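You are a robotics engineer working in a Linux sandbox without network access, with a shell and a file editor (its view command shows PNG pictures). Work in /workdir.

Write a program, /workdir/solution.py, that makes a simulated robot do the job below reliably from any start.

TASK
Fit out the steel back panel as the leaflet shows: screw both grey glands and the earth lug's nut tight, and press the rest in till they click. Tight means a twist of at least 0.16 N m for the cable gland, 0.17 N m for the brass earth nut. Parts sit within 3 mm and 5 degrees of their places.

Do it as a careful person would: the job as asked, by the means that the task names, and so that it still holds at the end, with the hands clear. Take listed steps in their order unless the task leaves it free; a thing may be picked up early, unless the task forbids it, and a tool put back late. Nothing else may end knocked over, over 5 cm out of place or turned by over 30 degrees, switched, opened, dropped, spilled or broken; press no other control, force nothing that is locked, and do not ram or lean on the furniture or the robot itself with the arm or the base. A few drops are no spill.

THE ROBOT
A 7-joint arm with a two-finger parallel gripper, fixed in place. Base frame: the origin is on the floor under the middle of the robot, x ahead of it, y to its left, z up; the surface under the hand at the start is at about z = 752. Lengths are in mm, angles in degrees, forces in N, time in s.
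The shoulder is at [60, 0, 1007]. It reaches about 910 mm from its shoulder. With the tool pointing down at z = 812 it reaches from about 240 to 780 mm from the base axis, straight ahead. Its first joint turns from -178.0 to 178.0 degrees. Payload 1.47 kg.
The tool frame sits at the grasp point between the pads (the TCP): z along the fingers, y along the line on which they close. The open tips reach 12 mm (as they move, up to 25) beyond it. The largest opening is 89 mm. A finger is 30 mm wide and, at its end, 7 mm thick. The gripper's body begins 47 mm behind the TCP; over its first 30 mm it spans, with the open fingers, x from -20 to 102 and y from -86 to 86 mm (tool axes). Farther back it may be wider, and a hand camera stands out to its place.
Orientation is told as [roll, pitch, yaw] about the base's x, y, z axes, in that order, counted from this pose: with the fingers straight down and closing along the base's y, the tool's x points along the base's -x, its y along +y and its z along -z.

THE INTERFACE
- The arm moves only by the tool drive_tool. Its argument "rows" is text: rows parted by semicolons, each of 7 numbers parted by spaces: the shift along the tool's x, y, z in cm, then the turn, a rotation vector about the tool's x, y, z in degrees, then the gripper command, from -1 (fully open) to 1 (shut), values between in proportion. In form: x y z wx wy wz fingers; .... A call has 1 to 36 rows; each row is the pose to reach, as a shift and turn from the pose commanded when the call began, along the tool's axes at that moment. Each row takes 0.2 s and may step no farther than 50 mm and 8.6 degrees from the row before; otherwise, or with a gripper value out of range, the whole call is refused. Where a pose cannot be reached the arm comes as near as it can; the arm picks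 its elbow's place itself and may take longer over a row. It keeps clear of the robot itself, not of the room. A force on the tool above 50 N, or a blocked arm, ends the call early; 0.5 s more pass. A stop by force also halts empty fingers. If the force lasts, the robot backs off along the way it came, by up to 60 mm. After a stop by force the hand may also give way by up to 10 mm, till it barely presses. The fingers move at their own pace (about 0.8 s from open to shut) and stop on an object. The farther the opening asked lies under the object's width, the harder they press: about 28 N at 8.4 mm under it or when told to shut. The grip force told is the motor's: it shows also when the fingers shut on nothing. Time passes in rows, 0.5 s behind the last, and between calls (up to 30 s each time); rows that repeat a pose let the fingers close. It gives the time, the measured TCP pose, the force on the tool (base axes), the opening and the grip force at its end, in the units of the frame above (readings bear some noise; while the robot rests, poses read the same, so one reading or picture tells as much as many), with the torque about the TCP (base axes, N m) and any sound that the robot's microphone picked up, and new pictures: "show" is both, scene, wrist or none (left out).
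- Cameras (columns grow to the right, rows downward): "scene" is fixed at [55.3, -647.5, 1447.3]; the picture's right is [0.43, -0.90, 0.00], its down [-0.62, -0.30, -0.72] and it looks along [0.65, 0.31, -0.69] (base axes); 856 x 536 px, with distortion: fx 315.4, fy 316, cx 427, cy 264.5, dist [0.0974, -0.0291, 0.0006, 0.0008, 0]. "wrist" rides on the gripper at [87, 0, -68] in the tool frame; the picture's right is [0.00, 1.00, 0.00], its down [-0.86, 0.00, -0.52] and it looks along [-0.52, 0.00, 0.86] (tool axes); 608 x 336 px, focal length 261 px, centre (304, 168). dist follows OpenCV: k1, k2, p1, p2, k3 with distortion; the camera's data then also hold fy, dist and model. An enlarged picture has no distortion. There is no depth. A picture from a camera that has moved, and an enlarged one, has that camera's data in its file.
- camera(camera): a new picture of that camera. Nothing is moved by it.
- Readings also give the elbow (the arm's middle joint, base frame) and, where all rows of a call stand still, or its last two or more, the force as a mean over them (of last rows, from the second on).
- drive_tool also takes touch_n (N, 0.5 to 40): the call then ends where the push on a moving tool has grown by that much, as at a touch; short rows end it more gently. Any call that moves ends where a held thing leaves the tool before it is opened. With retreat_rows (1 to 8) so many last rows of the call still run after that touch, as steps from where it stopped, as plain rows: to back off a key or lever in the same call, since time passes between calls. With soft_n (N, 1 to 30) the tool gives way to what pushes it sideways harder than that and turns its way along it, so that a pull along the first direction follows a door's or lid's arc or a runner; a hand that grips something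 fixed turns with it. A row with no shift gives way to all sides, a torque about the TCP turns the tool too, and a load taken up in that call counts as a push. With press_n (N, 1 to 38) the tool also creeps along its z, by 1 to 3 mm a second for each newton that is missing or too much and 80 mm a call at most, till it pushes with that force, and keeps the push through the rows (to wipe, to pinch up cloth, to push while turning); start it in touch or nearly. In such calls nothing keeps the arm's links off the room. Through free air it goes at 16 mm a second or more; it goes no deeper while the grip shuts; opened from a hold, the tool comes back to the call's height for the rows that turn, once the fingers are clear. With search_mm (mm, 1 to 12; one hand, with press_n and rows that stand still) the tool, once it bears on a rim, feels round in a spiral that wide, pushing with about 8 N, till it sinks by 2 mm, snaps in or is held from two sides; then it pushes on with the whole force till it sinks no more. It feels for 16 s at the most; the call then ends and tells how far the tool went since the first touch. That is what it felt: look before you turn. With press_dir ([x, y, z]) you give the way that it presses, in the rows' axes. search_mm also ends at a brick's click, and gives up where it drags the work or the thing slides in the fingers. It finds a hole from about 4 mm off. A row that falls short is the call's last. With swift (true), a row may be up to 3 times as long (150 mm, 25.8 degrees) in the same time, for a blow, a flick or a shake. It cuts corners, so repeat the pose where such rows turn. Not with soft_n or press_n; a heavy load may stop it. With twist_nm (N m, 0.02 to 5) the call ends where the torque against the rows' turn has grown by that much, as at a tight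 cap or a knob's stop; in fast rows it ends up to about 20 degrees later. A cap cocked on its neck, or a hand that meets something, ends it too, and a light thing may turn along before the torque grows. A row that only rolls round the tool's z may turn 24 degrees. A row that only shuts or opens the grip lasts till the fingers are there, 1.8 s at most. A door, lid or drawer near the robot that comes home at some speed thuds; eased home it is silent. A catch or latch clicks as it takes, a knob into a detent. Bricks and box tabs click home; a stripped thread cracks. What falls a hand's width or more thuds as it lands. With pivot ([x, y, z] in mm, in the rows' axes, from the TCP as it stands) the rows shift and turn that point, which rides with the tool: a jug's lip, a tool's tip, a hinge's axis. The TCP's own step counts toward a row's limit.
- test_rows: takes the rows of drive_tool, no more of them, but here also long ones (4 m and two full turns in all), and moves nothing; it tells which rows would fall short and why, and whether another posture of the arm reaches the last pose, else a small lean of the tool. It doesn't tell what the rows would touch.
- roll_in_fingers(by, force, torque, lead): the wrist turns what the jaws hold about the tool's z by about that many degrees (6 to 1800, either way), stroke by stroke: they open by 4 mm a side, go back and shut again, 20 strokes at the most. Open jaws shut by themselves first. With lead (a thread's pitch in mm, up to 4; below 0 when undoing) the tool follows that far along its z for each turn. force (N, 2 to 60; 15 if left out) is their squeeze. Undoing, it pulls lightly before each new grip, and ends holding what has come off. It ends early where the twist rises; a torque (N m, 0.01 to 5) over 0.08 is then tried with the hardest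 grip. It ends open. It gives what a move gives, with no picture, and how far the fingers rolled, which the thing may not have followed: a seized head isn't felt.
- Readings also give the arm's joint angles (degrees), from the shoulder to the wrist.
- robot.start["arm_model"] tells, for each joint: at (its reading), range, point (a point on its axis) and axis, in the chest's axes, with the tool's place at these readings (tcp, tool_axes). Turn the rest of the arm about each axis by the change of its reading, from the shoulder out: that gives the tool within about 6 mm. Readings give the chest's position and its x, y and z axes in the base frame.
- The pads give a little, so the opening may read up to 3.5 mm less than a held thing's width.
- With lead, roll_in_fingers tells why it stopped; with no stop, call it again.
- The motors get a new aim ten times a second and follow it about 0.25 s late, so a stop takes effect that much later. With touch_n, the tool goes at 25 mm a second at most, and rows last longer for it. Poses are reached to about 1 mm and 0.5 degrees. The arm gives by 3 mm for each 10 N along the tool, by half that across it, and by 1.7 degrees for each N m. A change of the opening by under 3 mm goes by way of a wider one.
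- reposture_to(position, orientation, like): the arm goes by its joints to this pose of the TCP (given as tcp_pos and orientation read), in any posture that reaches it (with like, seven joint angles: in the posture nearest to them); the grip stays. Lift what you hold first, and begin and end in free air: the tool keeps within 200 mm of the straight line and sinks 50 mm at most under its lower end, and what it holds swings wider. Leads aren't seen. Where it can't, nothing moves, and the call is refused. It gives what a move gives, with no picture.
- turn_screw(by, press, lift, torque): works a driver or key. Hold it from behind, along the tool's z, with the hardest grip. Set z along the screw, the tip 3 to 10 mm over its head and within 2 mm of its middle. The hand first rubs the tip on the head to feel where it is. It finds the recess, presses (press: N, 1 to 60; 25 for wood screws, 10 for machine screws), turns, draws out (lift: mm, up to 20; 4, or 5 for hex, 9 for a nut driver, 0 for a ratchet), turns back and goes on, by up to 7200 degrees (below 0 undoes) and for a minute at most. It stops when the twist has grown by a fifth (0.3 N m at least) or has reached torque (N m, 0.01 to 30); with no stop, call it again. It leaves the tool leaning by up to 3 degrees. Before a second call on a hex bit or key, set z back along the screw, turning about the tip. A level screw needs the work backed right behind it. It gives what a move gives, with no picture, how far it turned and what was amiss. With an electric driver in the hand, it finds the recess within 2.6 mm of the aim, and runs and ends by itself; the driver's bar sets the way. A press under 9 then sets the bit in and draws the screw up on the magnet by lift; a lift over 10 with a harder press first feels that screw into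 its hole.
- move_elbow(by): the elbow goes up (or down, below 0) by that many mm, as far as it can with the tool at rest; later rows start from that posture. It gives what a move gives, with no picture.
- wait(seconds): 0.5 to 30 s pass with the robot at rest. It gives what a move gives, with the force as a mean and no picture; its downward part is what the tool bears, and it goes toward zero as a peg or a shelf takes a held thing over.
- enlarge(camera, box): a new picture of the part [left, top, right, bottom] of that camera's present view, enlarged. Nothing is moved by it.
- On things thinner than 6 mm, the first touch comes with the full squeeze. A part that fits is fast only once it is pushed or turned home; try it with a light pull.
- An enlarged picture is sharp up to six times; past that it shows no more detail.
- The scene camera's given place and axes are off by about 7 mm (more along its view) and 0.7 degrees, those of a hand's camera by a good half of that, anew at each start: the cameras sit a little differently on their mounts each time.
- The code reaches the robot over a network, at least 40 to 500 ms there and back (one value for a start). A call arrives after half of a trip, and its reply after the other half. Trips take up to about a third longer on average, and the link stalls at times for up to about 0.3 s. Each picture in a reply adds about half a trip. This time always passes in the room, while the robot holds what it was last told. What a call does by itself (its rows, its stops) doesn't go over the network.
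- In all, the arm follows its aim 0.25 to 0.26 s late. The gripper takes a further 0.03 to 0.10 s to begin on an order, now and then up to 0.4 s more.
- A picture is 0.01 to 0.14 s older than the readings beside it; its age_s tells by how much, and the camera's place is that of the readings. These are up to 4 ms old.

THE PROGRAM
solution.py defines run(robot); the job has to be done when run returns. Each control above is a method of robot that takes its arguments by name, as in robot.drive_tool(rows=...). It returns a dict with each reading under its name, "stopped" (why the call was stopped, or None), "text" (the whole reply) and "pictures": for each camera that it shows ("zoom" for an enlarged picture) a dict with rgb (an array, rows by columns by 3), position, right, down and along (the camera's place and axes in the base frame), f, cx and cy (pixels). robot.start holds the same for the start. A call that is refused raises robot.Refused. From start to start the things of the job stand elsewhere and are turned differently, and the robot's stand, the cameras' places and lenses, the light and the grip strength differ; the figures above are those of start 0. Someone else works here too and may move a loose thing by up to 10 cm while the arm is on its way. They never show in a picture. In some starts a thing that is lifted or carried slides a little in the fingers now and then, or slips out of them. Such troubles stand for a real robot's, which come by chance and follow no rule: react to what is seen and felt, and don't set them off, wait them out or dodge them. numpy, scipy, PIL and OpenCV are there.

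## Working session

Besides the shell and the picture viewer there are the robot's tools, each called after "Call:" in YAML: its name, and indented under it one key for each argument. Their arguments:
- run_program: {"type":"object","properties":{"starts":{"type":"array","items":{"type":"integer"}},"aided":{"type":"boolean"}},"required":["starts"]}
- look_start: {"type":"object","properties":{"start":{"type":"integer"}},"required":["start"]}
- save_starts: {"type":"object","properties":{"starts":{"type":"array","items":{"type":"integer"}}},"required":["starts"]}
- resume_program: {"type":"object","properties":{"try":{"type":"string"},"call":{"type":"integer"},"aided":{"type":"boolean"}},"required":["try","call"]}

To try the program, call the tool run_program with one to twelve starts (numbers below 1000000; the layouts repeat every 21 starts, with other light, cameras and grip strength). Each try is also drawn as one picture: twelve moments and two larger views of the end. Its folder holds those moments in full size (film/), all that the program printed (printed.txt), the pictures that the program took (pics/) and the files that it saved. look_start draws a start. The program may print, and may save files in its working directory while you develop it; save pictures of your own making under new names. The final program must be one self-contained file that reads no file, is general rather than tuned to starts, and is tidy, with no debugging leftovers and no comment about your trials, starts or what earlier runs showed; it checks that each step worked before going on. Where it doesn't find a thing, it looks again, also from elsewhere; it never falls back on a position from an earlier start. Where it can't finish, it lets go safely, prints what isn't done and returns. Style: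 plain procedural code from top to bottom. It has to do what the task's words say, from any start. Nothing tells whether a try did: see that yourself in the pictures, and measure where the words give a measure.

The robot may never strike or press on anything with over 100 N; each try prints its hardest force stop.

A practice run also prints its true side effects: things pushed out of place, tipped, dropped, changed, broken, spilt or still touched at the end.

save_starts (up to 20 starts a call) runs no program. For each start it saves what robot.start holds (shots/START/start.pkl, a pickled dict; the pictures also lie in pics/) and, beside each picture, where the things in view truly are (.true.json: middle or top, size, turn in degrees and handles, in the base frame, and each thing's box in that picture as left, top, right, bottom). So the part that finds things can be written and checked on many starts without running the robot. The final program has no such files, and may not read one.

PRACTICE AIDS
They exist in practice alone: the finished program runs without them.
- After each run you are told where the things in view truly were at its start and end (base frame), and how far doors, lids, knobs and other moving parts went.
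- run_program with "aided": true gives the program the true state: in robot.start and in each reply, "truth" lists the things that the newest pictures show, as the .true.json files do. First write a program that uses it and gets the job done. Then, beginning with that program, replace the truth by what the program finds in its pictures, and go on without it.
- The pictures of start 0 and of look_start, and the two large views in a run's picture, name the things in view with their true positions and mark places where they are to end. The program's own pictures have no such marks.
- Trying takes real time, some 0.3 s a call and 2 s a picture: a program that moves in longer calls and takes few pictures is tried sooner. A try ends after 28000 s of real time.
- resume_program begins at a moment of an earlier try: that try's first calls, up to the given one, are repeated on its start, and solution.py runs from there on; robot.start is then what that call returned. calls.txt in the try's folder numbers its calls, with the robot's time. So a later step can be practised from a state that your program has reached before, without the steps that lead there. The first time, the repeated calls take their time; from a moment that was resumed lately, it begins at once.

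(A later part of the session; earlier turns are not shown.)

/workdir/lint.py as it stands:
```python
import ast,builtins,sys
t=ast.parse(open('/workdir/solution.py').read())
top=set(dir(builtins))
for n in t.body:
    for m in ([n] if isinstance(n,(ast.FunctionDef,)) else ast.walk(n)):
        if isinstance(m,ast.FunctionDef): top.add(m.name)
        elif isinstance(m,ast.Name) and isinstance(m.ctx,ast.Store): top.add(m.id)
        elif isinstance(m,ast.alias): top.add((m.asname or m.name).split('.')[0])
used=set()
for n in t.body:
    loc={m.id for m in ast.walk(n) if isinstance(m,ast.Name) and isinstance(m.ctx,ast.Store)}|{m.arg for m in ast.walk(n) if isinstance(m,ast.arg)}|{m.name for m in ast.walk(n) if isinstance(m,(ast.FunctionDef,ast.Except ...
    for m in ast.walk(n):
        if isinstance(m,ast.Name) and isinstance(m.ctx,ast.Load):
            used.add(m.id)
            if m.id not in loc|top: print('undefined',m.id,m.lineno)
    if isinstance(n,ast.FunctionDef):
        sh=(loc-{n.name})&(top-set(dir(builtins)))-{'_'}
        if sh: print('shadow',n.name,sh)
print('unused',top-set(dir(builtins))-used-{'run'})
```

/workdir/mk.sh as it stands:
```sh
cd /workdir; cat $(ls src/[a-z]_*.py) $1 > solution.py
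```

```bash
cd /workdir && cat src/g_look.py src/h_grasp.py
```

```text
# ---------------------------------------------------------------- fitting a part's shape to pictures

def prepare(view, kind):
    """A view with its picture made ready for fitting: colour, and likeness to the part, sharp and soft."""
    layers = np.dstack([view.rgb * S.balance, colours(view)[kind.colour]]).astype(np.float32)
    return SimpleNamespace(**vars(view), sharp=cv2.GaussianBlur(layers, None, 0.9), soft=cv2.GaussianBlur(layers, None, 2.5))


def visible_edges(kind, p, R, eye):
    """Points on the edges that an eye sees, the directions across them, their weights, and which bound the colour."""
    edges, eye = kind.edges, (eye - p) @ R
    front, other_front = (np.sum((eye - edges.at) * normal, 1) > 0 for normal in (edges.one, edges.other))
    use = np.nonzero((front != other_front) | (front & edges.crease))[0]
    at, way = edges.at[use], unit(eye - edges.at[use])
    hidden, inner = np.zeros((2, len(use)), bool)
    for planes in kind.planes:
        slope = way @ planes[:, :3].T
        meet = -(at @ planes[:, :3].T + planes[:, 3] + 0.2) / np.where(np.abs(slope) < 1e-6, 1e-6, slope)
        enter, leave = np.where(slope < 0, meet, -999).max(1), np.where(slope >= 0, meet, 999).min(1)
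        hidden |= (enter < leave) & (leave > 0.1)
        inner |= enter < leave
    use, way, outer = use[~hidden], way[~hidden], ~inner[~hidden]
    across = np.cross(edges.along[use], way)
    weight = edges.length[use] * np.linalg.norm(across, axis=1) * np.where(outer, 1, 0.5)
    across = unit(across * np.sign(np.sum(across * (edges.one + edges.other)[use], 1) + 1e-9)[:, None])
    return p + edges.at[use] @ R.T, across @ R.T, weight, outer & edges.coloured[use]


def contrast(one, other):
    """How far two colours lie apart, hue counting more than brightness."""
    change = one[..., :3] - other[..., :3]
    grey = change.mean(-1, keepdims=True)
    return np.linalg.norm(0.6 * grey + 1.5 * (change - grey), axis=-1)


def find_edges(view, at, across, bounds, reach):
    """How far across each model edge the picture's edge lies, and how sure that is."""
    spacing = max(np.mean(np.linalg.norm(at - view.at, axis=1)) / view.f, 0.2)
    steps = spacing * np.arange(-int(reach / spacing) - 6, int(reach / spacing) + 7)
    pixels = project(view, at[:, None] + across[:, None] * steps[:, None])
    seen = sample(view.sharp, pixels, np.nan)
    change = np.nan_to_num(contrast(seen[:, :-2], seen[:, 2:]))
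    before, middle, after = change[:, 3:-5], change[:, 4:-4], change[:, 5:-3]
    level = np.nan_to_num(seen[:, 5:-5, 1]) + 25
    sure = np.tanh((middle - 0.6 * np.minimum(change[:, :-8], change[:, 8:])) / level / 0.07)
    inside, outside = np.nan_to_num(seen[:, 1:-9, 3]), np.nan_to_num(seen[:, 9:-1, 3])
    sure *= np.where(bounds[:, None], 0.1 + 0.3 * inside + 0.6 * np.clip(inside - outside, 0, 1), 0.7)
    sure *= (middle >= before) & (middle > after)
    offsets = steps[5:-5] + spacing * np.clip(0.5 * (after - before) / (2 * middle - after - before + 1e-6), -0.5, 0.5)
    best = np.arange(len(at)), np.argmax(sure * np.exp(-2 * (offsets / (reach + 0.3)) ** 2), 1)
    return offsets[best], np.maximum(sure[best], 0)


def refine(kind, p, R, views, reaches, loose=(5, 5, 5, 30, 30, 30), frame=np.eye(3), resting=True):
    """Moves a pose till the part's edges lie on the pictures' edges; also gives each view's score.

    loose tells how far it is likely to shift along and turn about the frame's axes.
    """
    stiffness = np.diag(1 / np.r_[loose[:3], np.radians(loose[3:])] ** 2)
    moved = np.zeros(6)
    for reach in reaches:
        middle = p + R @ kind.middle
        normal, pull, scores = stiffness.copy(), -stiffness @ moved, []
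        for view in views:
            at, across, weight, bounds = visible_edges(kind, p, R, view.at)
            offsets, sure = find_edges(view, at, across, bounds & resting, reach)
            usual = weight.sum() / 2 + kind.girth
            if resting:
                weight = weight * in_sight(at + 0.7 * Z, view.at)
            scores.append((sure * np.exp(-2 * offsets ** 2) - 0.15) @ weight / usual)
            J = np.hstack([across @ frame, np.cross(at - middle, across) @ frame])
            trust = weight * sure ** 2 / (1 + (2.5 * offsets / reach) ** 2) / (0.3 * reach + 0.3) ** 2
            normal += J.T * trust @ J
            pull += J.T @ (trust * offsets)
        step = np.linalg.solve(normal, pull)
        moved += step
        R = Rotation.from_rotvec(frame @ step[3:]).as_matrix() @ R
        p = middle + frame @ step[:3] - R @ kind.middle
    return p, R, np.array(scores)


def attitudes(kind):
    """Ways that a part of this kind may be turned as it lies."""
    period, flat = kind.period, kind.middle[2] < 9
    for tilt in (0, 180):
        for spin in np.arange(0, period, 12 if flat or period < 90 else 22.5) if period else [0]:
            yield turn(Z, spin) @ turn(Y, tilt)
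    for tilt in () if flat else (45, 90) if period else (22, 45, 68, 92):
        for bearing in range(0, 360, 30):
            for spin in (0, period / 2) if period else [0]:
                yield turn(Z, bearing) @ turn(Y, tilt) @ turn(Z, spin)


def rest_height(kind, R, middles, heights):
    """How high a part's middle lies when it rests on a height map, at bench places of its middle."""
    points = (kind.points - kind.middle) @ R.T @ S.axes
    points = points[np.argsort(points[:, 2])[:int(0.7 * len(points)):2]]
    return (height_at(heights, middles[:, None, :2] + points[:, :2]) - points[:, 2]).max(1)


def rough_poses(kind, views, point, spread):
    """The best place for each attitude on a coarse grid round a point, as (score, p, R)."""
    low, high = -grow(-S.ground, 3), grow(S.ground, 2)
    grid = np.stack(np.meshgrid(*[np.arange(-half, half + 1, 2.5) for half in spread], [0]), -1).reshape(-1, 3)
    grid = (grid + to_bench(point)) * [1, 1, 0]
    found = []
    for R in attitudes(kind):
        lowest, highest = (rest_height(kind, R, grid, heights) for heights in (low, high))
        middles = np.vstack([(grid + (lowest + up)[:, None] * Z)[lowest + up < highest + 1] for up in (0, 3, 6, 9, 12)])
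        middles = on_bench(*middles.T)
        score, nominal = 0, middles.mean(0)
        for view in views:
            at, across, weight, bounds = (a[::3] for a in visible_edges(kind, nominal - R @ kind.middle, R, view.at))
            places = (middles - nominal)[:, None] + at
            inside, outside = (sample(view.soft, project(view, places + side * across)) for side in (-1.2, 1.2))
            edge = np.tanh(contrast(inside, outside) / (inside[..., 1] + outside[..., 1] + 50) / 0.06)
            match = 0.4 * edge + bounds * (0.8 * inside[..., 3] - 0.6 * outside[..., 3])
            score += match @ weight / weight.sum() / len(views)
        found.append((score.max(), middles[score.argmax()] - R @ kind.middle, R))
    return sorted(found, key=lambda pose: -pose[0])


def fit_pose(kind, views, point, spread):
    """The pose in which a part of this kind best explains the pictures, as (score, p, R)."""
    views = [prepare(view, kind) for view in views]
    low, high = -grow(-S.ground, 1), grow(S.heights, 1)

    def polish(p, R):
        p, R, scores = refine(kind, p, R, views, (3, 2.5, 2, 1.5, 1.2, 1, 0.7))
        middle = to_bench(p + R @ kind.middle)[None]
        lowest, highest = (rest_height(kind, R, middle, heights)[0] for heights in (low, high))
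        afloat = middle[0, 2] - np.clip(middle[0, 2], lowest, highest)
        fit = (scores.mean() - 0.05 * np.clip(abs(afloat) - 0.8, 0, 3), p, R)
        if 0.8 < abs(afloat) < 5:
            p, R, scores = refine(kind, p - afloat * Z, R, views, (2.5, 2, 1.5, 1.2, 1, 0.7), (5, 5, 0.01, 2, 2, 30))
        return max(fit, (scores.mean() if abs(afloat) < 5 else -1, p, R), key=lambda fit: fit[0])

    rough = rough_poses(kind, views, point, spread)
    rough.insert(0, next(pose for pose in rough if pose[2][2, 2] > 0.99))
    best = max((polish(p, R) for _, p, R in rough[:9]), key=lambda fit: fit[0])
    if best[0] < CLEAR_FIT:
        best = max([best] + [polish(p, R) for _, p, R in rough[9:20]], key=lambda fit: fit[0])
    if best[0] < CLEAR_FIT or best[2][2, 2] < 0.999:
        for axis in np.vstack([np.eye(3), -np.eye(3)] * 2):
            _, p, R = best
            turned = turn(axis, 16) @ R
            best = max(best, polish(p + (R - turned) @ kind.middle, turned), key=lambda fit: fit[0])
    return best


# ---------------------------------------------------------------- choosing a grasp
# A grasp's p and R are the part's pose in the tool frame.

def spins(kind):
    """The turns about its axis that leave a part looking the same."""
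    return np.arange(0, 360, kind.period or 15)


def tool_at(p, R, held_p, held_R):
    """The tool's poses that give a held part the poses p, R."""
    axes = R @ np.swapaxes(held_R, -1, -2)
    return p - (axes @ held_p[..., None])[..., 0], axes


def crowding(p, R, width, opening):
    """What it costs to come to tool poses and work the fingers there; infinite where there is no room."""
    fingers, body = hand_points(opening)
    fingers = np.vstack([fingers, hand_points(width)[0][::2]])
    left = np.nonzero(gap(p, R, fingers[fingers[:, 2] > tip_reach(opening) - 1], S.grown[0]) > 0.8)[0]
    for back in (0, 8, 20, 40):
        left = left[gap(p[left] - back * R[left, :, 2], R[left], fingers[::3], S.grown[0]) > 0.8]
        left = left[gap(p[left] - back * R[left, :, 2], R[left], body, S.grown[-1]) > 4]
    cost = np.full(len(p), np.inf)
    for margin, heights in zip(MARGINS, S.grown):
        left = left[gap(p[left], R[left], fingers, heights) > 0.8]
        cost[left] = 60 / margin - 60 / MARGINS[-1]
    return cost


def handiest(p, R, cost, width, opening, best=np.inf, suits=lambda k: True):
    """The whole cost and the number of the cheapest tool pose with room and reach; None if none beats best."""
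    tilt = angle(R[:, :, 2], -Z)
    cost = np.where(tilt < 68, cost + tilt / 6, np.inf)
    order, winner = np.argsort(cost), None
    for first in range(0, len(order), 250):
        left = order[first:first + 250]
        left = left[cost[left] < best]
        if not len(left):
            break
        cost[left] += crowding(p[left], R[left], width, opening)
        for back, up in ((0, 0), (0, 45), (STAND_OFF, 0)):
            left = left[cost[left] < best]
            if len(left):
                q, reachable = inverse(p[left] - back * R[left, :, 2] + up * Z, R[left])
                strain = (np.abs(q[:, 4]) + np.abs(q[:, 6])) / 200 + 2 * ramp(q[:, 3], 40, 15)
                cost[left] += np.where(reachable & arm_clear(q), strain, np.inf)
        for k in left[np.argsort(cost[left])]:
            if cost[k] < best and suits(k):
                best, winner = cost[k], k
    return best, winner


def seat_pose(job, held, spare=0):
    """The pose in which a held part is best seated, if need be to within spare mm; None where there is none."""
    R = S.axes @ turn(Z, spins(KINDS[job.kind]))
    _, k = handiest(*tool_at(job.p + spare * Z, R, held.p, held.R), 0, held.width, held.width + 7)
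    return None if k is None else (job.p, R[k])


def rest_pose(held, near, job=None, spare=0):
    """A pose for a held part on a free, flat and well reached place; None where there is none.

    For a job, a part that can't stand upright yet is laid so that the next grasp can right it further.
    The hand has to be able to bring it to within spare mm over that place.
    """
    kind = KINDS[held.kind]
    places = np.stack(np.meshgrid(np.arange(-540, 541, 10), np.arange(MAT[2] + 40, 250, 10)), -1).reshape(-1, 2)
    level = np.uint8((grow(S.heights, 1) == -grow(-S.heights, 1)) & (S.heights <= BOARD_TOP))
    room = height_at(cv2.distanceTransform(level, cv2.DIST_L2, 3), places) - np.abs(kind.points[:, 0]).max()
    spots = on_bench(*places.T, height_at(S.heights, places))
    reach = np.linalg.norm((spots - S.shoulder)[:, :2], axis=1)
    cost = (np.maximum(np.abs(reach - 470) - 70, 0) / 6 + np.maximum(45 - room, 0)
            + np.maximum(-150 - places[:, 1], 0) / 2 + np.linalg.norm(spots - near, axis=1) / 60)
    chosen = []
    for k in np.argsort(cost):
        if room[k] > 12 and len(chosen) < 16 and all(np.linalg.norm(spots[k] - spots[other]) > 35 for other in chosen):
            chosen.append(k)
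    chosen, yaw = (a.ravel() for a in np.meshgrid(chosen, np.arange(0, 360, 15)))
    R = turn(Z, yaw) @ swing(held.up, Z)
    p = spots[chosen] - R @ kind.middle * [1, 1, 0] - (kind.points @ held.up).min() * Z
    heading = np.abs(angle(R[:, :, 2] * [1, 1, 0], (p - S.shoulder) * [1, 1, 0]) - 55) * (held.up[2] < 0.9)
    tilt, tries = angle(held.up, Z), iter(range(15, 0, -1))

    def leads_on(k):
        laid = SimpleNamespace(kind=held.kind, p=p[k], R=R[k])
        return not (job and tilt > 5 and next(tries, 0)) or plan_grasp(laid, job, steepest=tilt - 5, placed=False)

    cost = cost[chosen] + heading / 10 + (tilt > 5) * 10 * S.dice.random(len(p))
    _, k = handiest(*tool_at(p + (held.fall + spare) * Z, R, held.p, held.R), cost, held.width, held.across + 6, suits=leads_on)
    return None if k is None else (p[k], R[k])


def grasps(kind, hold, across):
    """Ways to take a part by a band.

    Gives the part's poses in the hand, their costs, which of them can seat it, the least tilt
    at which each can put it on a flat (NaN for none), and how far above the flat the fingers leave it.
    """
    low, high, width, _, breadth = hold
    half = (high - low) / 2
    lean, aside, depth, slide = (a.ravel() for a in np.meshgrid(
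        np.arange(-165, 181, 15), np.arange(-10, 11, 2), np.arange(half - 9, half + 5),
        np.unique(np.array([-1, 0, 1]) * max(breadth / 2 - 20, 0))))
    over, along = np.meshgrid(np.array([-0.35, 0, 0.35]) * min(breadth, 30), np.linspace(-half, half, 9))
    sin, cos = np.sin(np.radians(lean))[:, None, None], np.cos(np.radians(lean))[:, None, None]
    inside = np.minimum(15 - np.abs(aside[:, None, None] + along * sin - over * cos),
                        depth[:, None, None] + along * cos + over * sin)
    covered = 2 * half * ramp(inside, 0, 4).mean(1)  # how much of three lines up the band the pads meet
    cost = 60 / (covered.mean(1) + 0.01) + (np.abs(aside) + np.abs(slide)) / 2
    R = (turn(Y, lean) @ DOWN).transpose(0, 2, 1)
    p = np.c_[aside, 0 * aside, tip_reach(width) - depth] - R[:, :, 2] * (low + half) - R[:, :, 0] * slide[:, None]
    fingers, body = (np.vstack(points) for points in zip(hand_points(width), hand_points(across + 6)))
    tilts, falls = np.full((2, len(p)), np.nan)
    for tilt in np.outer(kind.rests[::-1], (-1, 1)).ravel():
        up = turn(Y, tilt - lean) @ Z @ DOWN
        floor = np.sum(p * up, 1) + (kind.points @ turn(Z, hold[3]) @ turn(Y, tilt) @ Z).min()
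        fall = np.maximum(floor + np.maximum(1 - (up @ fingers.T).min(1), 5 - (up @ body.T).min(1)), 0)
        suits = (fall <= 8 * (abs(tilt) == 90)) & (up[:, 2] < -0.4)
        tilts[suits], falls[suits] = tilt, fall[suits]
    fine = covered.max(1) > 2.4
    seats = (lean == 0) & (slide == 0) & (depth < half - 1.2)
    return p[fine], R[fine], cost[fine], seats[fine], tilts[fine], falls[fine]


def squared_up(part):
    """A part's pose without a tilt too small to be real, and with a round part's y axis level."""
    kind, axis, R = KINDS[part.kind], part.R[:, 2], part.R
    if not kind.period:
        R = turn(Z, np.degrees(np.arctan2(axis[1], axis[0]))) @ turn(Y, angle(axis, Z))
    for axis in R.T:
        if abs(axis[2]) > 0.996:
            R = swing(axis, np.sign(axis[2]) * Z) @ R
    p = part.p + (part.R - R) @ kind.middle
    middle = to_bench(p + R @ kind.middle)
    afloat = middle[2] - rest_height(kind, R, middle[None], S.ground)[0]
    return p - afloat * Z * (abs(afloat) < 1.5), R


def plan_grasp(part, job=None, skew=(0, 0, 0), steepest=np.inf, placed=True):
    """The best grasp of a part: one that can seat it for a job, else one that can put it down in a better way.

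    With a skew (degrees about the part's axes) the closing fingers have to square the part up.
    steepest limits the tilt at which it is put down; placed asks that there is a place for that.
    """
    kind, (origin, axes) = KINDS[part.kind], squared_up(part)
    skewed = axes @ Rotation.from_rotvec(skew, degrees=True).as_matrix()
    origin = origin + (axes - skewed) @ kind.middle - 0.2 * abs(skew[0]) * Z
    best, winner, places = np.inf, None, {}

    def grasp_number(k):
        way, spin = divmod(k, len(turns))
        return SimpleNamespace(kind=part.kind, p=held_p[way], R=held_R[k], pose=(p[k], R[k]), direct=direct,
                               up=turns[spin].T @ turn(Y, 0 if direct else tilts[way]) @ Z, fall=0 if direct else falls[way],
                               width=hold[2], across=across, opening=across + slack)

    def has_place(k):
        key = (hold, direct, k // len(turns))
        if key not in places:
            places[key] = seat_pose(job, grasp_number(k)) if direct else not placed or rest_pose(grasp_number(k), origin)
        return bool(places[key])

    for direct, hold in [(True, kind.holds[0])] * bool(job) + [(False, hold) for hold in kind.holds]:
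        across = max(np.ptp(kind.points @ turn(Z, hold[3]) @ Y), hold[2]) + 0.6 * np.linalg.norm(skew)
        held_p, leaning, cost, seats, tilts, falls = grasps(kind, hold, across)
        if not direct:
            cost += 45 + np.abs(tilts) + 6 * falls
        cost[~(seats if direct else np.abs(tilts) < steepest)] = np.inf
        turns = turn(Z, -hold[3] - spins(kind))
        held_R = (leaning[:, None] @ turns).reshape(-1, 3, 3)
        p, R = tool_at(origin, skewed, np.repeat(held_p, len(turns), 0), held_R)
        cost = np.repeat(cost, len(turns)) + np.where(np.abs(R[:, 2, 1]) < 0.55, 40 * np.abs(R[:, 2, 1]), np.inf)
        for slack, dear in ((11, 0), (5, 15)):
            best, k = handiest(p, R, cost + dear, hold[2], across + slack, best, has_place)
            winner = winner if k is None else grasp_number(k)
    return winner
```

```bash
cd /workdir && cat src/i_act.py
```

```text
# ---------------------------------------------------------------- looking at one part

def middle_of(part):
    return part.p + part.R @ KINDS[part.kind].middle if part.kind else part.p


def may_be(part, name):
    if part.kind:
        return part.kind == name
    return part.colour == KINDS[name].colour and (name != "grille" or part.width > 35)


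def forget(part):
    S.parts = [other for other in S.parts if other is not part]


def picture_of(kind, p, R):
    """An enlarged picture of a part in a pose, ready for fitting."""
    return prepare(zoom_on(p + R @ kind.middle, 0.8 * kind.girth + 35), kind)


def inspect(part):
    """Finds a part's kind and pose from several sides; forgets it where none is there."""
    update_world(part)
    point, spread = middle_of(part), (15, 15) if part.kind or part.width > 35 else (7.5, 7.5)
    names = [part.kind] if part.kind else [name for name in KINDS if may_be(part, name)]
    (u, v, _), (u0, u1, v0, v1, _) = to_bench(point), POCKETS[0]
    pocket = part.colour == "black" and not part.kind and u0 < u < u1 and v0 < v < v1  # dark even when empty
    if pocket:
        point, spread = on_bench((u0 + u1) / 2, (v0 + v1) / 2, BOARD_TOP), (32, 12)
    span = 150 if pocket or "grille" in names else 85
    views, best = [], (-1,)
    set_fingers(FULL_OPENING if span > 100 else max(S.opening, 30))
    poses = viewpoints(point, 5)
    for batch in (poses[:3], poses[3:]):
        views += [zoom_on(point, span) for pose in batch if travel(*pose)]
        if len(views) > 1:
            best = max(((*fit_pose(KINDS[name], views, point, spread), name) for name in names), key=lambda fit: fit[0])
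        if best[0] > CLEAR_FIT:
            break
    dev_inspect(part, best, views)  # DEV
    if best[0] < FAINT_FIT:
        S.stale |= bool(part.kind) or (part.score > 0.8 and not pocket)
        S.blanks.append(part)
        forget(part)
        return False
    found = best[1] + best[2] @ KINDS[best[3]].middle
    part.steady = bool(part.kind) and np.linalg.norm(found - point) < 2
    part.score, part.p, part.R, part.kind = best
    part.solid = part.fresh = True
    S.parts = [other for other in S.parts if other is part or other.seated or np.linalg.norm(middle_of(other) - found) > 14]
    return True


def still_there(part):
    """Whether the camera sees a part where it was."""
    kind = KINDS[part.kind]
    p, _, (score,) = refine(kind, part.p, part.R, [picture_of(kind, part.p, part.R)], (3, 2, 1.5, 1, 0.7), (3, 3, 0.2, 1, 1, 3))
    dev_log("last look", round(score, 2), (p - part.p).round(1))  # DEV
    return score > 0.4 * part.score and np.linalg.norm(p - part.p) < 2.2


def holding():
    """Whether the shut fingers are as far apart as the held part is wide."""
    if S.held is not None and not S.held.width - 6 < S.reply["opening"] < S.held.across + 2:
        dev_log("LOST", S.reply["opening"], to_bench(S.p).round(), S.reply["stopped"])  # DEV
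        S.held, S.stale = None, True
    return S.held is not None


def measure_hold():
    """Looks how the part sits between the fingers, and takes it over where it has slid."""
    held, kind = S.held, KINDS[S.held.kind]
    p, R = S.p + S.R @ held.p, S.R @ held.R
    view, fits = picture_of(kind, p, R), []
    for along, down, pitch in [(0, 0, 0), (4, 0, 0), (-4, 0, 0), (0, 4, 0), (0, -4, 0), (3, 7, 0), (-3, 7, 0), (0, 0, 12), (0, 0, -12)]:
        turned = turn(S.R[:, 1], pitch) @ R
        start = p + (R - turned) @ kind.middle + S.R @ [along, 0, down]
        *pose, (score,) = refine(kind, start, turned, [view], (2.5, 2, 1.5, 1, 0.7, 0.7), (1.5, 0.3, 1.5, 1, 4, 1), S.R, False)
        fits.append((score + 0.04 * (along == down == pitch == 0), *pose))
    score, seen_p, seen_R = max(fits, key=lambda fit: fit[0])
    slid = S.R.T @ (seen_p - p + (seen_R - R) @ kind.middle)
    pitch = Rotation.from_matrix(S.R.T @ seen_R @ R.T @ S.R).as_rotvec(degrees=True)[1]
    dev_hold(view, score, slid, pitch, seen_p, seen_R)  # DEV
    if score > FAINT_FIT and (np.linalg.norm(slid) > 2 or abs(pitch) > 5):
        turned = turn(Y, pitch * (abs(pitch) > 3)) @ held.R
        held.p, held.R = held.p + slid * [1, 0, 1] + (held.R - turned) @ kind.middle, turned


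# ---------------------------------------------------------------- handling one part

def go_near(p, R, way, least):
    """Travels to the nearest pose in free air on a way out from a tool pose, with its load if it has one."""
    loaded = holding()
    for distance in least + np.array([0, 10, 20, 35, 55, 80]):
        arrived = hand_clear((p + distance * way)[None], R[None])[0] and travel(p + distance * way, R)
        if arrived or loaded != holding():
            return arrived and loaded == holding()
    return False


def creep_to(p, R, step, touch):
    """Moves in short rows; False where the hand or its load touches something on the way."""
    return follow(line(S.aim, (S.aim[0] + p - S.p, R @ S.R.T @ S.aim[1]), step), touch_n=touch)


def let_go(opening):
    """Opens the fingers and draws the hand back along them."""
    S.held = None
    set_fingers(opening)
    p, R = S.aim
    near = (p - 12 * R[:, 2], R)
    follow(line(S.aim, near, 4) + line(near, (p - STAND_OFF * R[:, 2], R), 17) + [(p - STAND_OFF * R[:, 2], R)])


def pick(part, grasp):
    """Takes a part and lifts it; False where it isn't in the hand afterwards."""
    p, R = grasp.pose
    part.fresh = False
    set_fingers(grasp.opening)
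    if not go_near(p, R, -R[:, 2], STAND_OFF) or not (still_there(part) or part.steady):
        return False
    if creep_to(p - 28 * R[:, 2], R, 5, 4) and creep_to(p - 4 * R[:, 2], R, 2, 4) and creep_to(p, R, 1, 3):
        settle_at(p, R)
    dev_log("at grasp", (S.R.T @ (S.p - p)).round(1), S.reply["stopped"])  # DEV
    if np.linalg.norm(S.p - p) < 3.2:
        grasp.p = grasp.p + R.T @ (p - S.p) * [1, 0, 1]
        set_fingers(0)
        dev_log("gripped", S.reply["opening"], S.reply["grip_force"], S.reply["ft_force"])  # DEV
        if grasp.width - 5 < S.reply["opening"] < grasp.across + 2:
            S.held = grasp
            forget(part)
            update_world()
            near = (S.aim[0] + 9 * Z, S.aim[1])
            follow(line(S.aim, near, 3) + line(near, (near[0] + 27 * Z, near[1]), 9))
            return holding()
    let_go(grasp.opening)
    return False


def put_down(part, job):
    """Puts the held part on a free place, as upright as the grasp allows, or else where the hand is."""
    pose = rest_pose(S.held, S.p, job, 1) or rest_pose(S.held, S.p, job, 4)
    if pose and go_near(*tool_at(*pose, S.held.p, S.held.R), Z, 20):
        measure_hold()
        p, R = tool_at(*pose, S.held.p, S.held.R)
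        if creep_to(p + (S.held.fall + 6) * Z, R, 3, 4):
            creep_to(p - 1.5 * Z, R, 0.5, 2.5)
        dev_log("put", to_bench(pose[0]).round(), (S.p - p).round(1), S.reply["ft_force"], S.reply["stopped"] is not None)  # DEV
    elif holding():
        dev_log("PUT HERE", pose is None)  # DEV
        creep_to(S.p - to_bench(S.p)[2] * Z, S.R, 1, 3)
    if holding():
        part.p, part.R = S.p + S.R @ S.held.p, S.R @ S.held.R
        S.parts.append(part)
        let_go(S.held.across + 6)


def drag_nearer(part):
    """Slides and turns a part under the finger tips, so that it lies nearer and points at the robot."""
    update_world(part)
    kind, part.fresh = KINDS[part.kind], False
    points = (kind.points - kind.middle) @ part.R.T
    top = middle_of(part) + points[:, 2].max() * Z
    set_fingers(max(np.ptp(kind.points[:, 0]) - 30, 0))
    moves = []
    for way, spin in product(np.vstack([ring(length, 0, 16) for length in (15, 40, 70)]), (0, -20, 20, -40, 40)):
        shares = np.linspace(0.25, 1, 7)
        swept = to_bench(middle_of(part) + shares[:, None, None] * way + points @ turn(Z, -spin * shares))
        if (swept[..., 2] > height_at(S.grown[1], swept) - 2).all() and swept[..., 1].min() > MAT[2] + 10:
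            out = (top + way - S.shoulder) * [1, 1, 0]
            moves.append((np.linalg.norm(out) - 150 * abs(unit(out) @ turn(Z, spin) @ part.R[:, 0]), way, spin))
    for (_, way, spin), lean in product(sorted(moves, key=lambda move: move[0])[:8], (25, 35, 45, 55)):
        R = turn(Z, azimuth(top) + 180 + spin * np.array([-0.7, 0.3])) @ turn(Y, lean) @ DOWN
        p = [top, top + way] - R @ [-15, 0, tip_reach(S.opening)]
        if (inverse(p, R)[1] & hand_clear(p + 3 * Z, R, 0)).all() and go_near(p[0], R[0], Z, 15):
            if not creep_to(p[0] - 3 * Z, R[0], 1, 2):
                end = (S.aim[0] + p[1] - p[0], R[1])
                follow(line(S.aim, end, 2.5), press_n=4, press_dir=(S.R.T @ -Z).tolist())
                dev_log("dragged", lean, spin, (way @ S.axes).round(), (S.p - p[1]).round(1), S.reply["ft_force"], dev_text())  # DEV
                part.R = turn(Z, spin) @ part.R
                part.p = top + way - points[:, 2].max() * Z - part.R @ kind.middle
            shift(30 * Z, 6)
            return


def press(force, search=0):
    """Presses straight down; with a search it feels round for the hole and ends with the push eased."""
    follow([S.aim] * 5, press_n=force, press_dir=(S.R.T @ -Z).tolist(), **({"search_mm": search} if search else {}))
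    dev_log("press", force, search, S.reply["ft_force"], dev_text())  # DEV
    push = np.array(S.reply["ft_force"])
    if search and push[2] > 4:
        follow([(S.aim[0] + push * [0.15, 0.15, 0.25], S.aim[1])] * 2)
        dev_log("eased", S.reply["ft_force"], dev_text())  # DEV


def clicked():
    """Whether the last sound was that of a catch taking."""
    return S.heard[-1:] == ["snap"]


def click_in(p, R, rise):
    """Presses the held part into its hole; tells whether it is in, clicked or not."""
    for search in (3, 6):
        press(14, search)
        dev_log("depth", (S.p - p).round(1))  # DEV
        if clicked() or not holding() or S.p[2] - p[2] < rise - 1.2:
            return clicked() or holding()
    return False


def poke(job):
    """Presses a part that stands in its hole home with the shut finger tips."""
    set_fingers(0)
    p = job.p + (KINDS[job.kind].points[:, 2].max() + tip_reach(0)) * Z
    R = swing(S.R[:, 2], -Z) @ S.R
    if creep_to(p + (job.rise + 3) * Z, R, 4, 4):
        creep_to(p, R, 1, 3)
    for force in (22, 34):
        if S.p[2] - p[2] < job.rise - 1 and not clicked():
            press(force)
    let_go(0)


def slip_on(p, R, rise):
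    """Lowers the lug's ring over the stud, trying round about where it lands on top."""
    for offset in np.vstack([[0, 0, 0], ring(1.1, 0, 6), ring(2.2, 0, 12)]):
        settle_at(p + offset + (rise + 1.5) * Z, R)
        creep_to(p + offset - 1 * Z, R, 0.6, 2)
        dev_log("lug", (offset @ S.axes).round(1), ((S.p - p) @ S.axes).round(1), S.reply["ft_force"])  # DEV
        if not holding():
            return False
        if S.p[2] - p[2] < rise - 4:
            if S.p[2] - p[2] > 2:
                press(4)
            return True
        shift(2.5 * Z, 1.5)
    return False


def start_thread(p, R, rise):
    """Lowers a gland or the nut till it rests on the first thread; tells whether it is in."""
    creep_to(p, R, 0.5, 2.5)
    dev_log("lowered", (S.p - p).round(1), rise, S.reply["ft_force"])  # DEV
    if S.p[2] - p[2] > rise - 1.5 and holding():
        press(9, 3)
        dev_log("searched", (S.p - p).round(1))  # DEV
    return holding() and S.p[2] - p[2] < rise - 1.5


def roll(job, by, torque):
    """Turns a gland or the nut; tells how far the fingers went and whether the torque was reached."""
    take(S.robot.roll_in_fingers(by=by, force=15, lead=np.sign(by) * job.lead, torque=torque))
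    dev_log("roll", to_bench(S.p).round(1), dev_text())  # DEV
    S.held, S.opening = None, S.reply["opening"]
    return abs(S.reply["fingers rolled"]), "twist" in (S.reply["stopped"] or "")


def tighten(job):
    """Screws a started gland or nut down and pulls it up; False, with the thread undone, where it jams early."""
    rolled = 0
    for _ in range(5):
        more, tight = roll(job, 1800, job.torque)
        rolled += more
        if tight or rolled > job.turns + 900:
            break
    if rolled > 0.7 * job.turns:
        roll(job, 80, 1.15 * job.torque)
        return True
    for _ in range(2):
        roll(job, -min(rolled / 2 + 180, 1000), 0.5)
    return False


def looks_seated(job, R):
    """Whether the camera sees a part in a job's place, at its full depth."""
    kind = KINDS[job.kind]
    view = picture_of(kind, job.p, R)
    fits = [refine(kind, job.p + up * Z, R @ turn(Z, spin), [view], (2.5, 2, 1.5, 1, 0.7), (0.5, 0.5, 3, 2, 2, 10))
            for up in (0, 4) for spin in ((0, 20, 40) if job.kind == "gland" else (0,))]
    p, _, (score,) = max(fits, key=lambda fit: fit[2][0])
    dev_seated(job, score, p - job.p, view, _)  # DEV
    return score > FAINT_FIT and abs(p[2] - job.p[2]) < 2.8


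def seat(part, job):
    """Carries the held part to its place and fits it. It stays in the hand where it doesn't go in."""
    held = S.held
    pose = seat_pose(job, held, 2)
    if pose is None or not go_near(*tool_at(*pose, held.p, held.R), Z, job.rise + 14):
        return
    measure_hold()
    p, R = tool_at(*pose, held.p, held.R)
    if angle(R[:, 2], -Z) > 15 or np.isinf(crowding(p[None] + 2 * Z, R[None], held.width, held.width + 7)[0]):
        return
    S.heard, inside = [], False
    if creep_to(p + (job.rise + 3) * Z, R, 3, 4):
        settle_at(p + (job.rise + 1.5) * Z, R)
        inside = (start_thread if job.lead else slip_on if job.kind == "lug" else click_in)(p, R, job.rise)
    if not inside:
        shift((job.rise + 14) * Z, 5)
        return
    home = not job.lead or tighten(job)
    let_go(held.across + 7 if job.lead else held.width + 7)
    if not job.lead and job.kind != "lug":
        if not clicked():
            poke(job)
        home = clicked()
    part.p, part.R = pose
    S.parts.append(part)
    part.seated = home and (looks_seated(job, pose[1]) or inspect(part) and np.linalg.norm(part.p - job.p) < 2.5)
    dev_log("DONE" if part.seated else "NOT DONE", job.kind, S.heard)  # DEV
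```

```bash
cd /workdir && cat src/j_job.py devlog.py lg.sh; nproc; free -g
```

```text
# ---------------------------------------------------------------- the job

def list_jobs():
    """The leaflet's steps: which part goes where, how far above its seat it first meets its place."""
    jobs = []
    for name, u, v in PLACES:
        kind = KINDS[name]
        lead, torque, turns = THREADS.get(name, (0, 0, 0))
        h = PANEL_TOP + {"lug": 0, "nut": LUG_SHEET}.get(name, -kind.seat)
        rise = STUD_TOP - h if name in ("lug", "nut") else kind.seat
        jobs.append(SimpleNamespace(kind=name, p=on_bench(u, v, h), rise=rise, lead=lead, torque=torque, turns=turns))
    return jobs


def survey(colour, offset):
    """Looks over the whole bench for loose parts; what is new since the first look may be of the colour given."""
    set_fingers(FULL_OPENING)
    views = overview(np.add(STATIONS, offset))
    S.balance = white_balance(views)
    maps = [colours(view) for view in views]
    if S.first is None:
        place_furniture(views, maps)
    u0, u1, v0, v1, h = LUG_REST
    spots = spot_parts(views, maps) + [loose_part("sleeve", on_bench((u0 + u1) / 2, (v0 + v1) / 2, h + 4), 0.5, 40)]
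    S.parts = [part for part in S.parts if part.seated]
    if S.first is None:
        S.first = (views, [deepcopy(spot) for spot in spots if spot.solid])
    else:
        spots += spot_changes(S.first[0], views, S.first[1] + S.parts + [spot for spot in spots if spot.solid], colour)
    for spot in spots:
        blanks = sum(spot.colour == blank.colour and np.linalg.norm(spot.p - middle_of(blank)) < 12 for blank in S.blanks)
        if blanks:
            spot.score, spot.solid = min(spot.score, 0.3) * (blanks < 2 or spot.score > 0.8), False
    S.parts += spots
    S.stale = False
    update_world()
    dev_survey()  # DEV


def find(name):
    """A loose part of a kind whose pose has just been measured; None where the bench needs a new look."""
    while not S.stale:
        likely = [part for part in S.parts if not part.seated and may_be(part, name) and (part.kind or part.score > 0.2)]
        if not likely:
            break
        part = max(likely, key=lambda part: (part.fresh, bool(part.kind), name == "grille" and part.width > 48, part.score))
        if (part.fresh or inspect(part)) and part.kind == name:
            return part
    return None


def neighbours(part):
    """The loose parts that may be in the way of the hand at a part, the nearest first."""
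    def room(other):
        return np.linalg.norm(middle_of(other) - middle_of(part)) - (other.width + part.width) / 2

    return sorted((other for other in S.parts if other is not part and other.solid and not other.seated and room(other) < 50), key=room)


def choose_grasp(part, job):
    """A grasp of a part, if need be after a close look at its neighbours; None where there is none."""
    update_world(part)
    grasp = plan_grasp(part, job)
    unknown = [other for other in neighbours(part) if not other.kind]
    if unknown and grasp is None:
        for other in unknown:
            inspect(other)
        update_world(part)
        grasp = plan_grasp(part, job)
    for skew in SKEWS:
        grasp = grasp or plan_grasp(part, None, skew)
    dev_grasp(part, grasp)  # DEV
    return grasp


def do(job):
    """Finds a part for a job, rights it or clears the way to it where need be, and fits it."""
    offsets, stuck = list(SURVEY_OFFSETS), 0
    for _ in range(20):
        if S.stale and offsets:
            survey(KINDS[job.kind].colour, offsets.pop(0))
        if S.stale or stuck > 4:
            break
        part = find(job.kind)
        if part is None:
            S.stale = True
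            continue
        grasp, wanted = choose_grasp(part, job), part
        for other in neighbours(wanted):
            if grasp is None and (other.fresh or inspect(other)):
                part, grasp = other, choose_grasp(other, None)
        if grasp is None:
            stuck += 1
            drag_nearer(wanted)
        elif pick(part, grasp):
            if grasp.direct:
                seat(part, job)
            if part.seated:
                return True
            if holding():
                put_down(part, job if part is wanted else None)
    return False


def run(robot):
    S.robot, S.heard, S.parts, S.blanks, S.held, S.first, S.stale = robot, [], [], [], None, None, True
    S.opening, S.mount, S.dice = FULL_OPENING, np.zeros(6), np.random.default_rng(0)
    S.shoulder = robot.start["chest position"] + robot.start["arm_model"]["point"][0] @ np.array(robot.start["chest axes"])
    take(robot.start)
    S.ground = draw_ground()
    S.furniture = np.float32(map_places(np.array([0, 140]), 0)[1] > 0) * LEAFLET_SIZE[2]
    update_world()
    if not locate_panel():
        print("Nothing is done: the panel was not found.")
        return
    dev_start()  # DEV
    jobs = list_jobs()
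    jobs = dev_jobs(jobs)  # DEV
    while jobs and do(jobs[0]):
        jobs.pop(0)
    shift(60 * Z)
    dev_end()  # DEV
    print("Not done: " + ", ".join(job.kind for job in jobs) if jobs else "The panel is fitted out.")


import pickle, time, os
LOG = open("log.txt", "w")
def dev_log(*a):
    print(f"{S.reply['clock']:.0f}", *a, file=LOG, flush=True)
def dev_text():
    keep = [l[:90] for l in S.reply["text"].splitlines() if l.split(":")[0].split(" ")[0] in ("heard", "stopped", "the", "fingers", "strokes")]
    return keep
def dev_truth(point, name=None):
    T = getattr(S, "dev_truth", [])
    T = [t for t in T if np.linalg.norm(t["centre"] - point) < 30]
    if not T: return "no truth"
    t = min(T, key=lambda t: np.linalg.norm(t["centre"] - point))
    return f"truth {t['name']} e{(point - t['centre']).round(1)} t{t['tilt']}"
_zoom = zoom
def zoom(times, pixel):
    half = np.array([WIDTH, HEIGHT]) / 2 / np.clip(times, 1, 6)
    middle = np.clip(pixel, half, [WIDTH, HEIGHT] - half)
    box = [int(round(edge)) for edge in np.r_[middle - half, middle + half]]
    r = S.robot.enlarge(camera="wrist", box=box)
    S.dev_truth = r.get("truth") or []
    return corrected(r["pictures"]["zoom"], S.mount)
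def dev_overlay(view, kind, p, R, tag, size=240):
    at, ac, w, b = visible_edges(kind, p, R, view.at); c = project(view, p + R @ kind.middle)
    px = project(view, at); half = max(np.abs(px - c).max() * 1.4, 40); k = size / 2 / half
    im = cv2.warpAffine(view.rgb, np.float32([[k, 0, size / 2 - k * c[0]], [0, k, size / 2 - k * c[1]]]), (size, size), flags=cv2.INTER_CUBIC)
    if kind.colour == "black": im = (255 * (im / 255.) ** .6).astype(np.uint8)
    for q, bb in zip(px, b): cv2.circle(im, tuple(((q - c) * k * 16 + size * 8).astype(int)), 12, (255, 0, 255) if bb else (255, 160, 0), -1, cv2.LINE_AA, 4)
    cv2.putText(im, f"{S.reply['clock']:.0f} {tag}", (3, 14), 0, .45, (255, 255, 0), 1)
    S.dev_n = getattr(S, "dev_n", 0) + 1
    cv2.imwrite(f"ov_{S.dev_n:03d}_{tag.split()[0]}.jpg", im[..., ::-1])
def dev_inspect(part, best, views):
    if best[0] == -1: return dev_log("inspect: no views", part.colour, to_bench(part.p).round())
    k = KINDS[best[3]]; m = best[1] + best[2] @ k.middle
    dev_log("inspect", part.colour, f"{part.score:.2f} ->", best[3], f"{best[0]:.2f}", to_bench(m).round(1), f"t{angle(best[2][:, 2], Z):.0f}", len(views), dev_truth(m))
    if best[0] < 0.45:
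        for v in views: dev_overlay(v, k, best[1], best[2], f"insp {best[3]} {best[0]:.2f}")
def dev_hold(view, score, slid, pitch, p, R):
    k = KINDS[S.held.kind]
    dev_log("hold", f"{score:.2f}", slid.round(1), round(pitch, 1), dev_truth(p + R @ k.middle))
    dev_overlay(view, k, p, R, f"hold {score:.2f} {slid[0]:.1f} {slid[2]:.1f} {pitch:.0f}")
    pickle.dump((view.given, S.mount, S.balance, S.held, S.p, S.R, S.dev_truth), open(f"hold_{S.dev_n:03d}.pkl", "wb"))
def dev_seated(job, score, off, view, R):
    k = KINDS[job.kind]
    dev_log("seated?", job.kind, f"{score:.2f}", off.round(1), dev_truth(job.p + S.axes @ k.middle))
    dev_overlay(view, k, job.p + off, R, f"seat {score:.2f} {off[2]:.1f}")
def dev_grasp(part, g):
    dev_log("--- grasp", part.kind, None if g is None else f"direct {g.direct} lean {angle(g.R[:, 2], -Z):.0f} tool {angle(g.pose[1][:, 2], -Z):.0f} x {(g.p + g.R @ KINDS[g.kind].middle)[0]:.0f} open {g.opening:.0f} rest {angle(g.up, Z):.0f}")
def dev_start():
    dev_log("origin", S.origin.round(2), "mount", S.mount.round(2), "yaw", round(bench_yaw(), 2))
def dev_survey():
    dev_log("SURVEY", " ".join(f"{p.colour}:{p.score:.2f}/{p.width:.0f}@{to_bench(p.p)[0]:.0f},{to_bench(p.p)[1]:.0f}" for p in S.parts if p.score > 0.2 and not p.seated))
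def dev_jobs(jobs):
    return jobs
def dev_end():
    dev_log("heard", S.heard, "cpu", round(time.process_time()))

def dev_cal(views):
    keep = (S.mount, S.origin, S.axes)
    miss = calibrate(views); seen = [len(hole_pixels(corrected(v.given, S.mount), 5)) for v in views]
    dev_log("cal", round(miss, 3), seen, S.mount.round(2), S.origin.round(1))
    if miss > 0.3: pickle.dump(([v.given for v in views], keep), open(f"cal_{S.reply['clock']:.0f}.pkl", "wb"))
    S.mount, S.origin, S.axes = keep
# usage: sh lg.sh RUN from to
awk -v a=${2:-0} -v b=${3:-99999} '$1>=a && $1<=b' runs/$1/log.txt | grep -v -E "^[0-9]+ (at grasp \[-?0\.[0-9]? +-?0\.[0-9]? +-?0\.[0-9]? ?\] None|gripped|TRAVEL STOP|last look 0.[4-9]|seated\? [a-z ]+ 0.[2-9])" | awk '{k=$2; if((k=="REFUSED"||k=="NO") && last==k) next; last=k; print}' | sed -e "s/the tool went since the first touch: /went/" -e "s/'stopped in row 5: it sank and bears again.*/sank/" -e "s/stopped: the twist at the wrist rose to the torque asked for/TORQUE/" -e "s/truth [a-z ]* e/e/" -e 's/  */ /g' | cut -c1-${4:-150}
2
               total        used        free      shared  buff/cache   available
Mem:               3           0           3           0           0           3
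Swap:              0           0           0
```

```bash
cd /workdir && sh mk.sh devlog.py && python3 lint.py && cp -r src src_v022; ls runs | tail -12
```

```text
shadow on_bench {'u'}
shadow take {'line'}
shadow draw_ground {'u'}
shadow map_places {'u'}
shadow viewpoints {'roll'}
shadow pattern_shift {'u'}
shadow hole_pixels {'u'}
shadow locate_panel {'u'}
shadow overview {'u'}
shadow white_balance {'u'}
shadow find_front_edge {'u'}
shadow inspect {'u'}
shadow list_jobs {'u'}
unused {'_zoom', 'os'}
019_start16
019_start18
019_start19
019_start3
019_start4
019_start9
020_start0
021_start14
021_start18
021_start3
021_start4
021_start9
```

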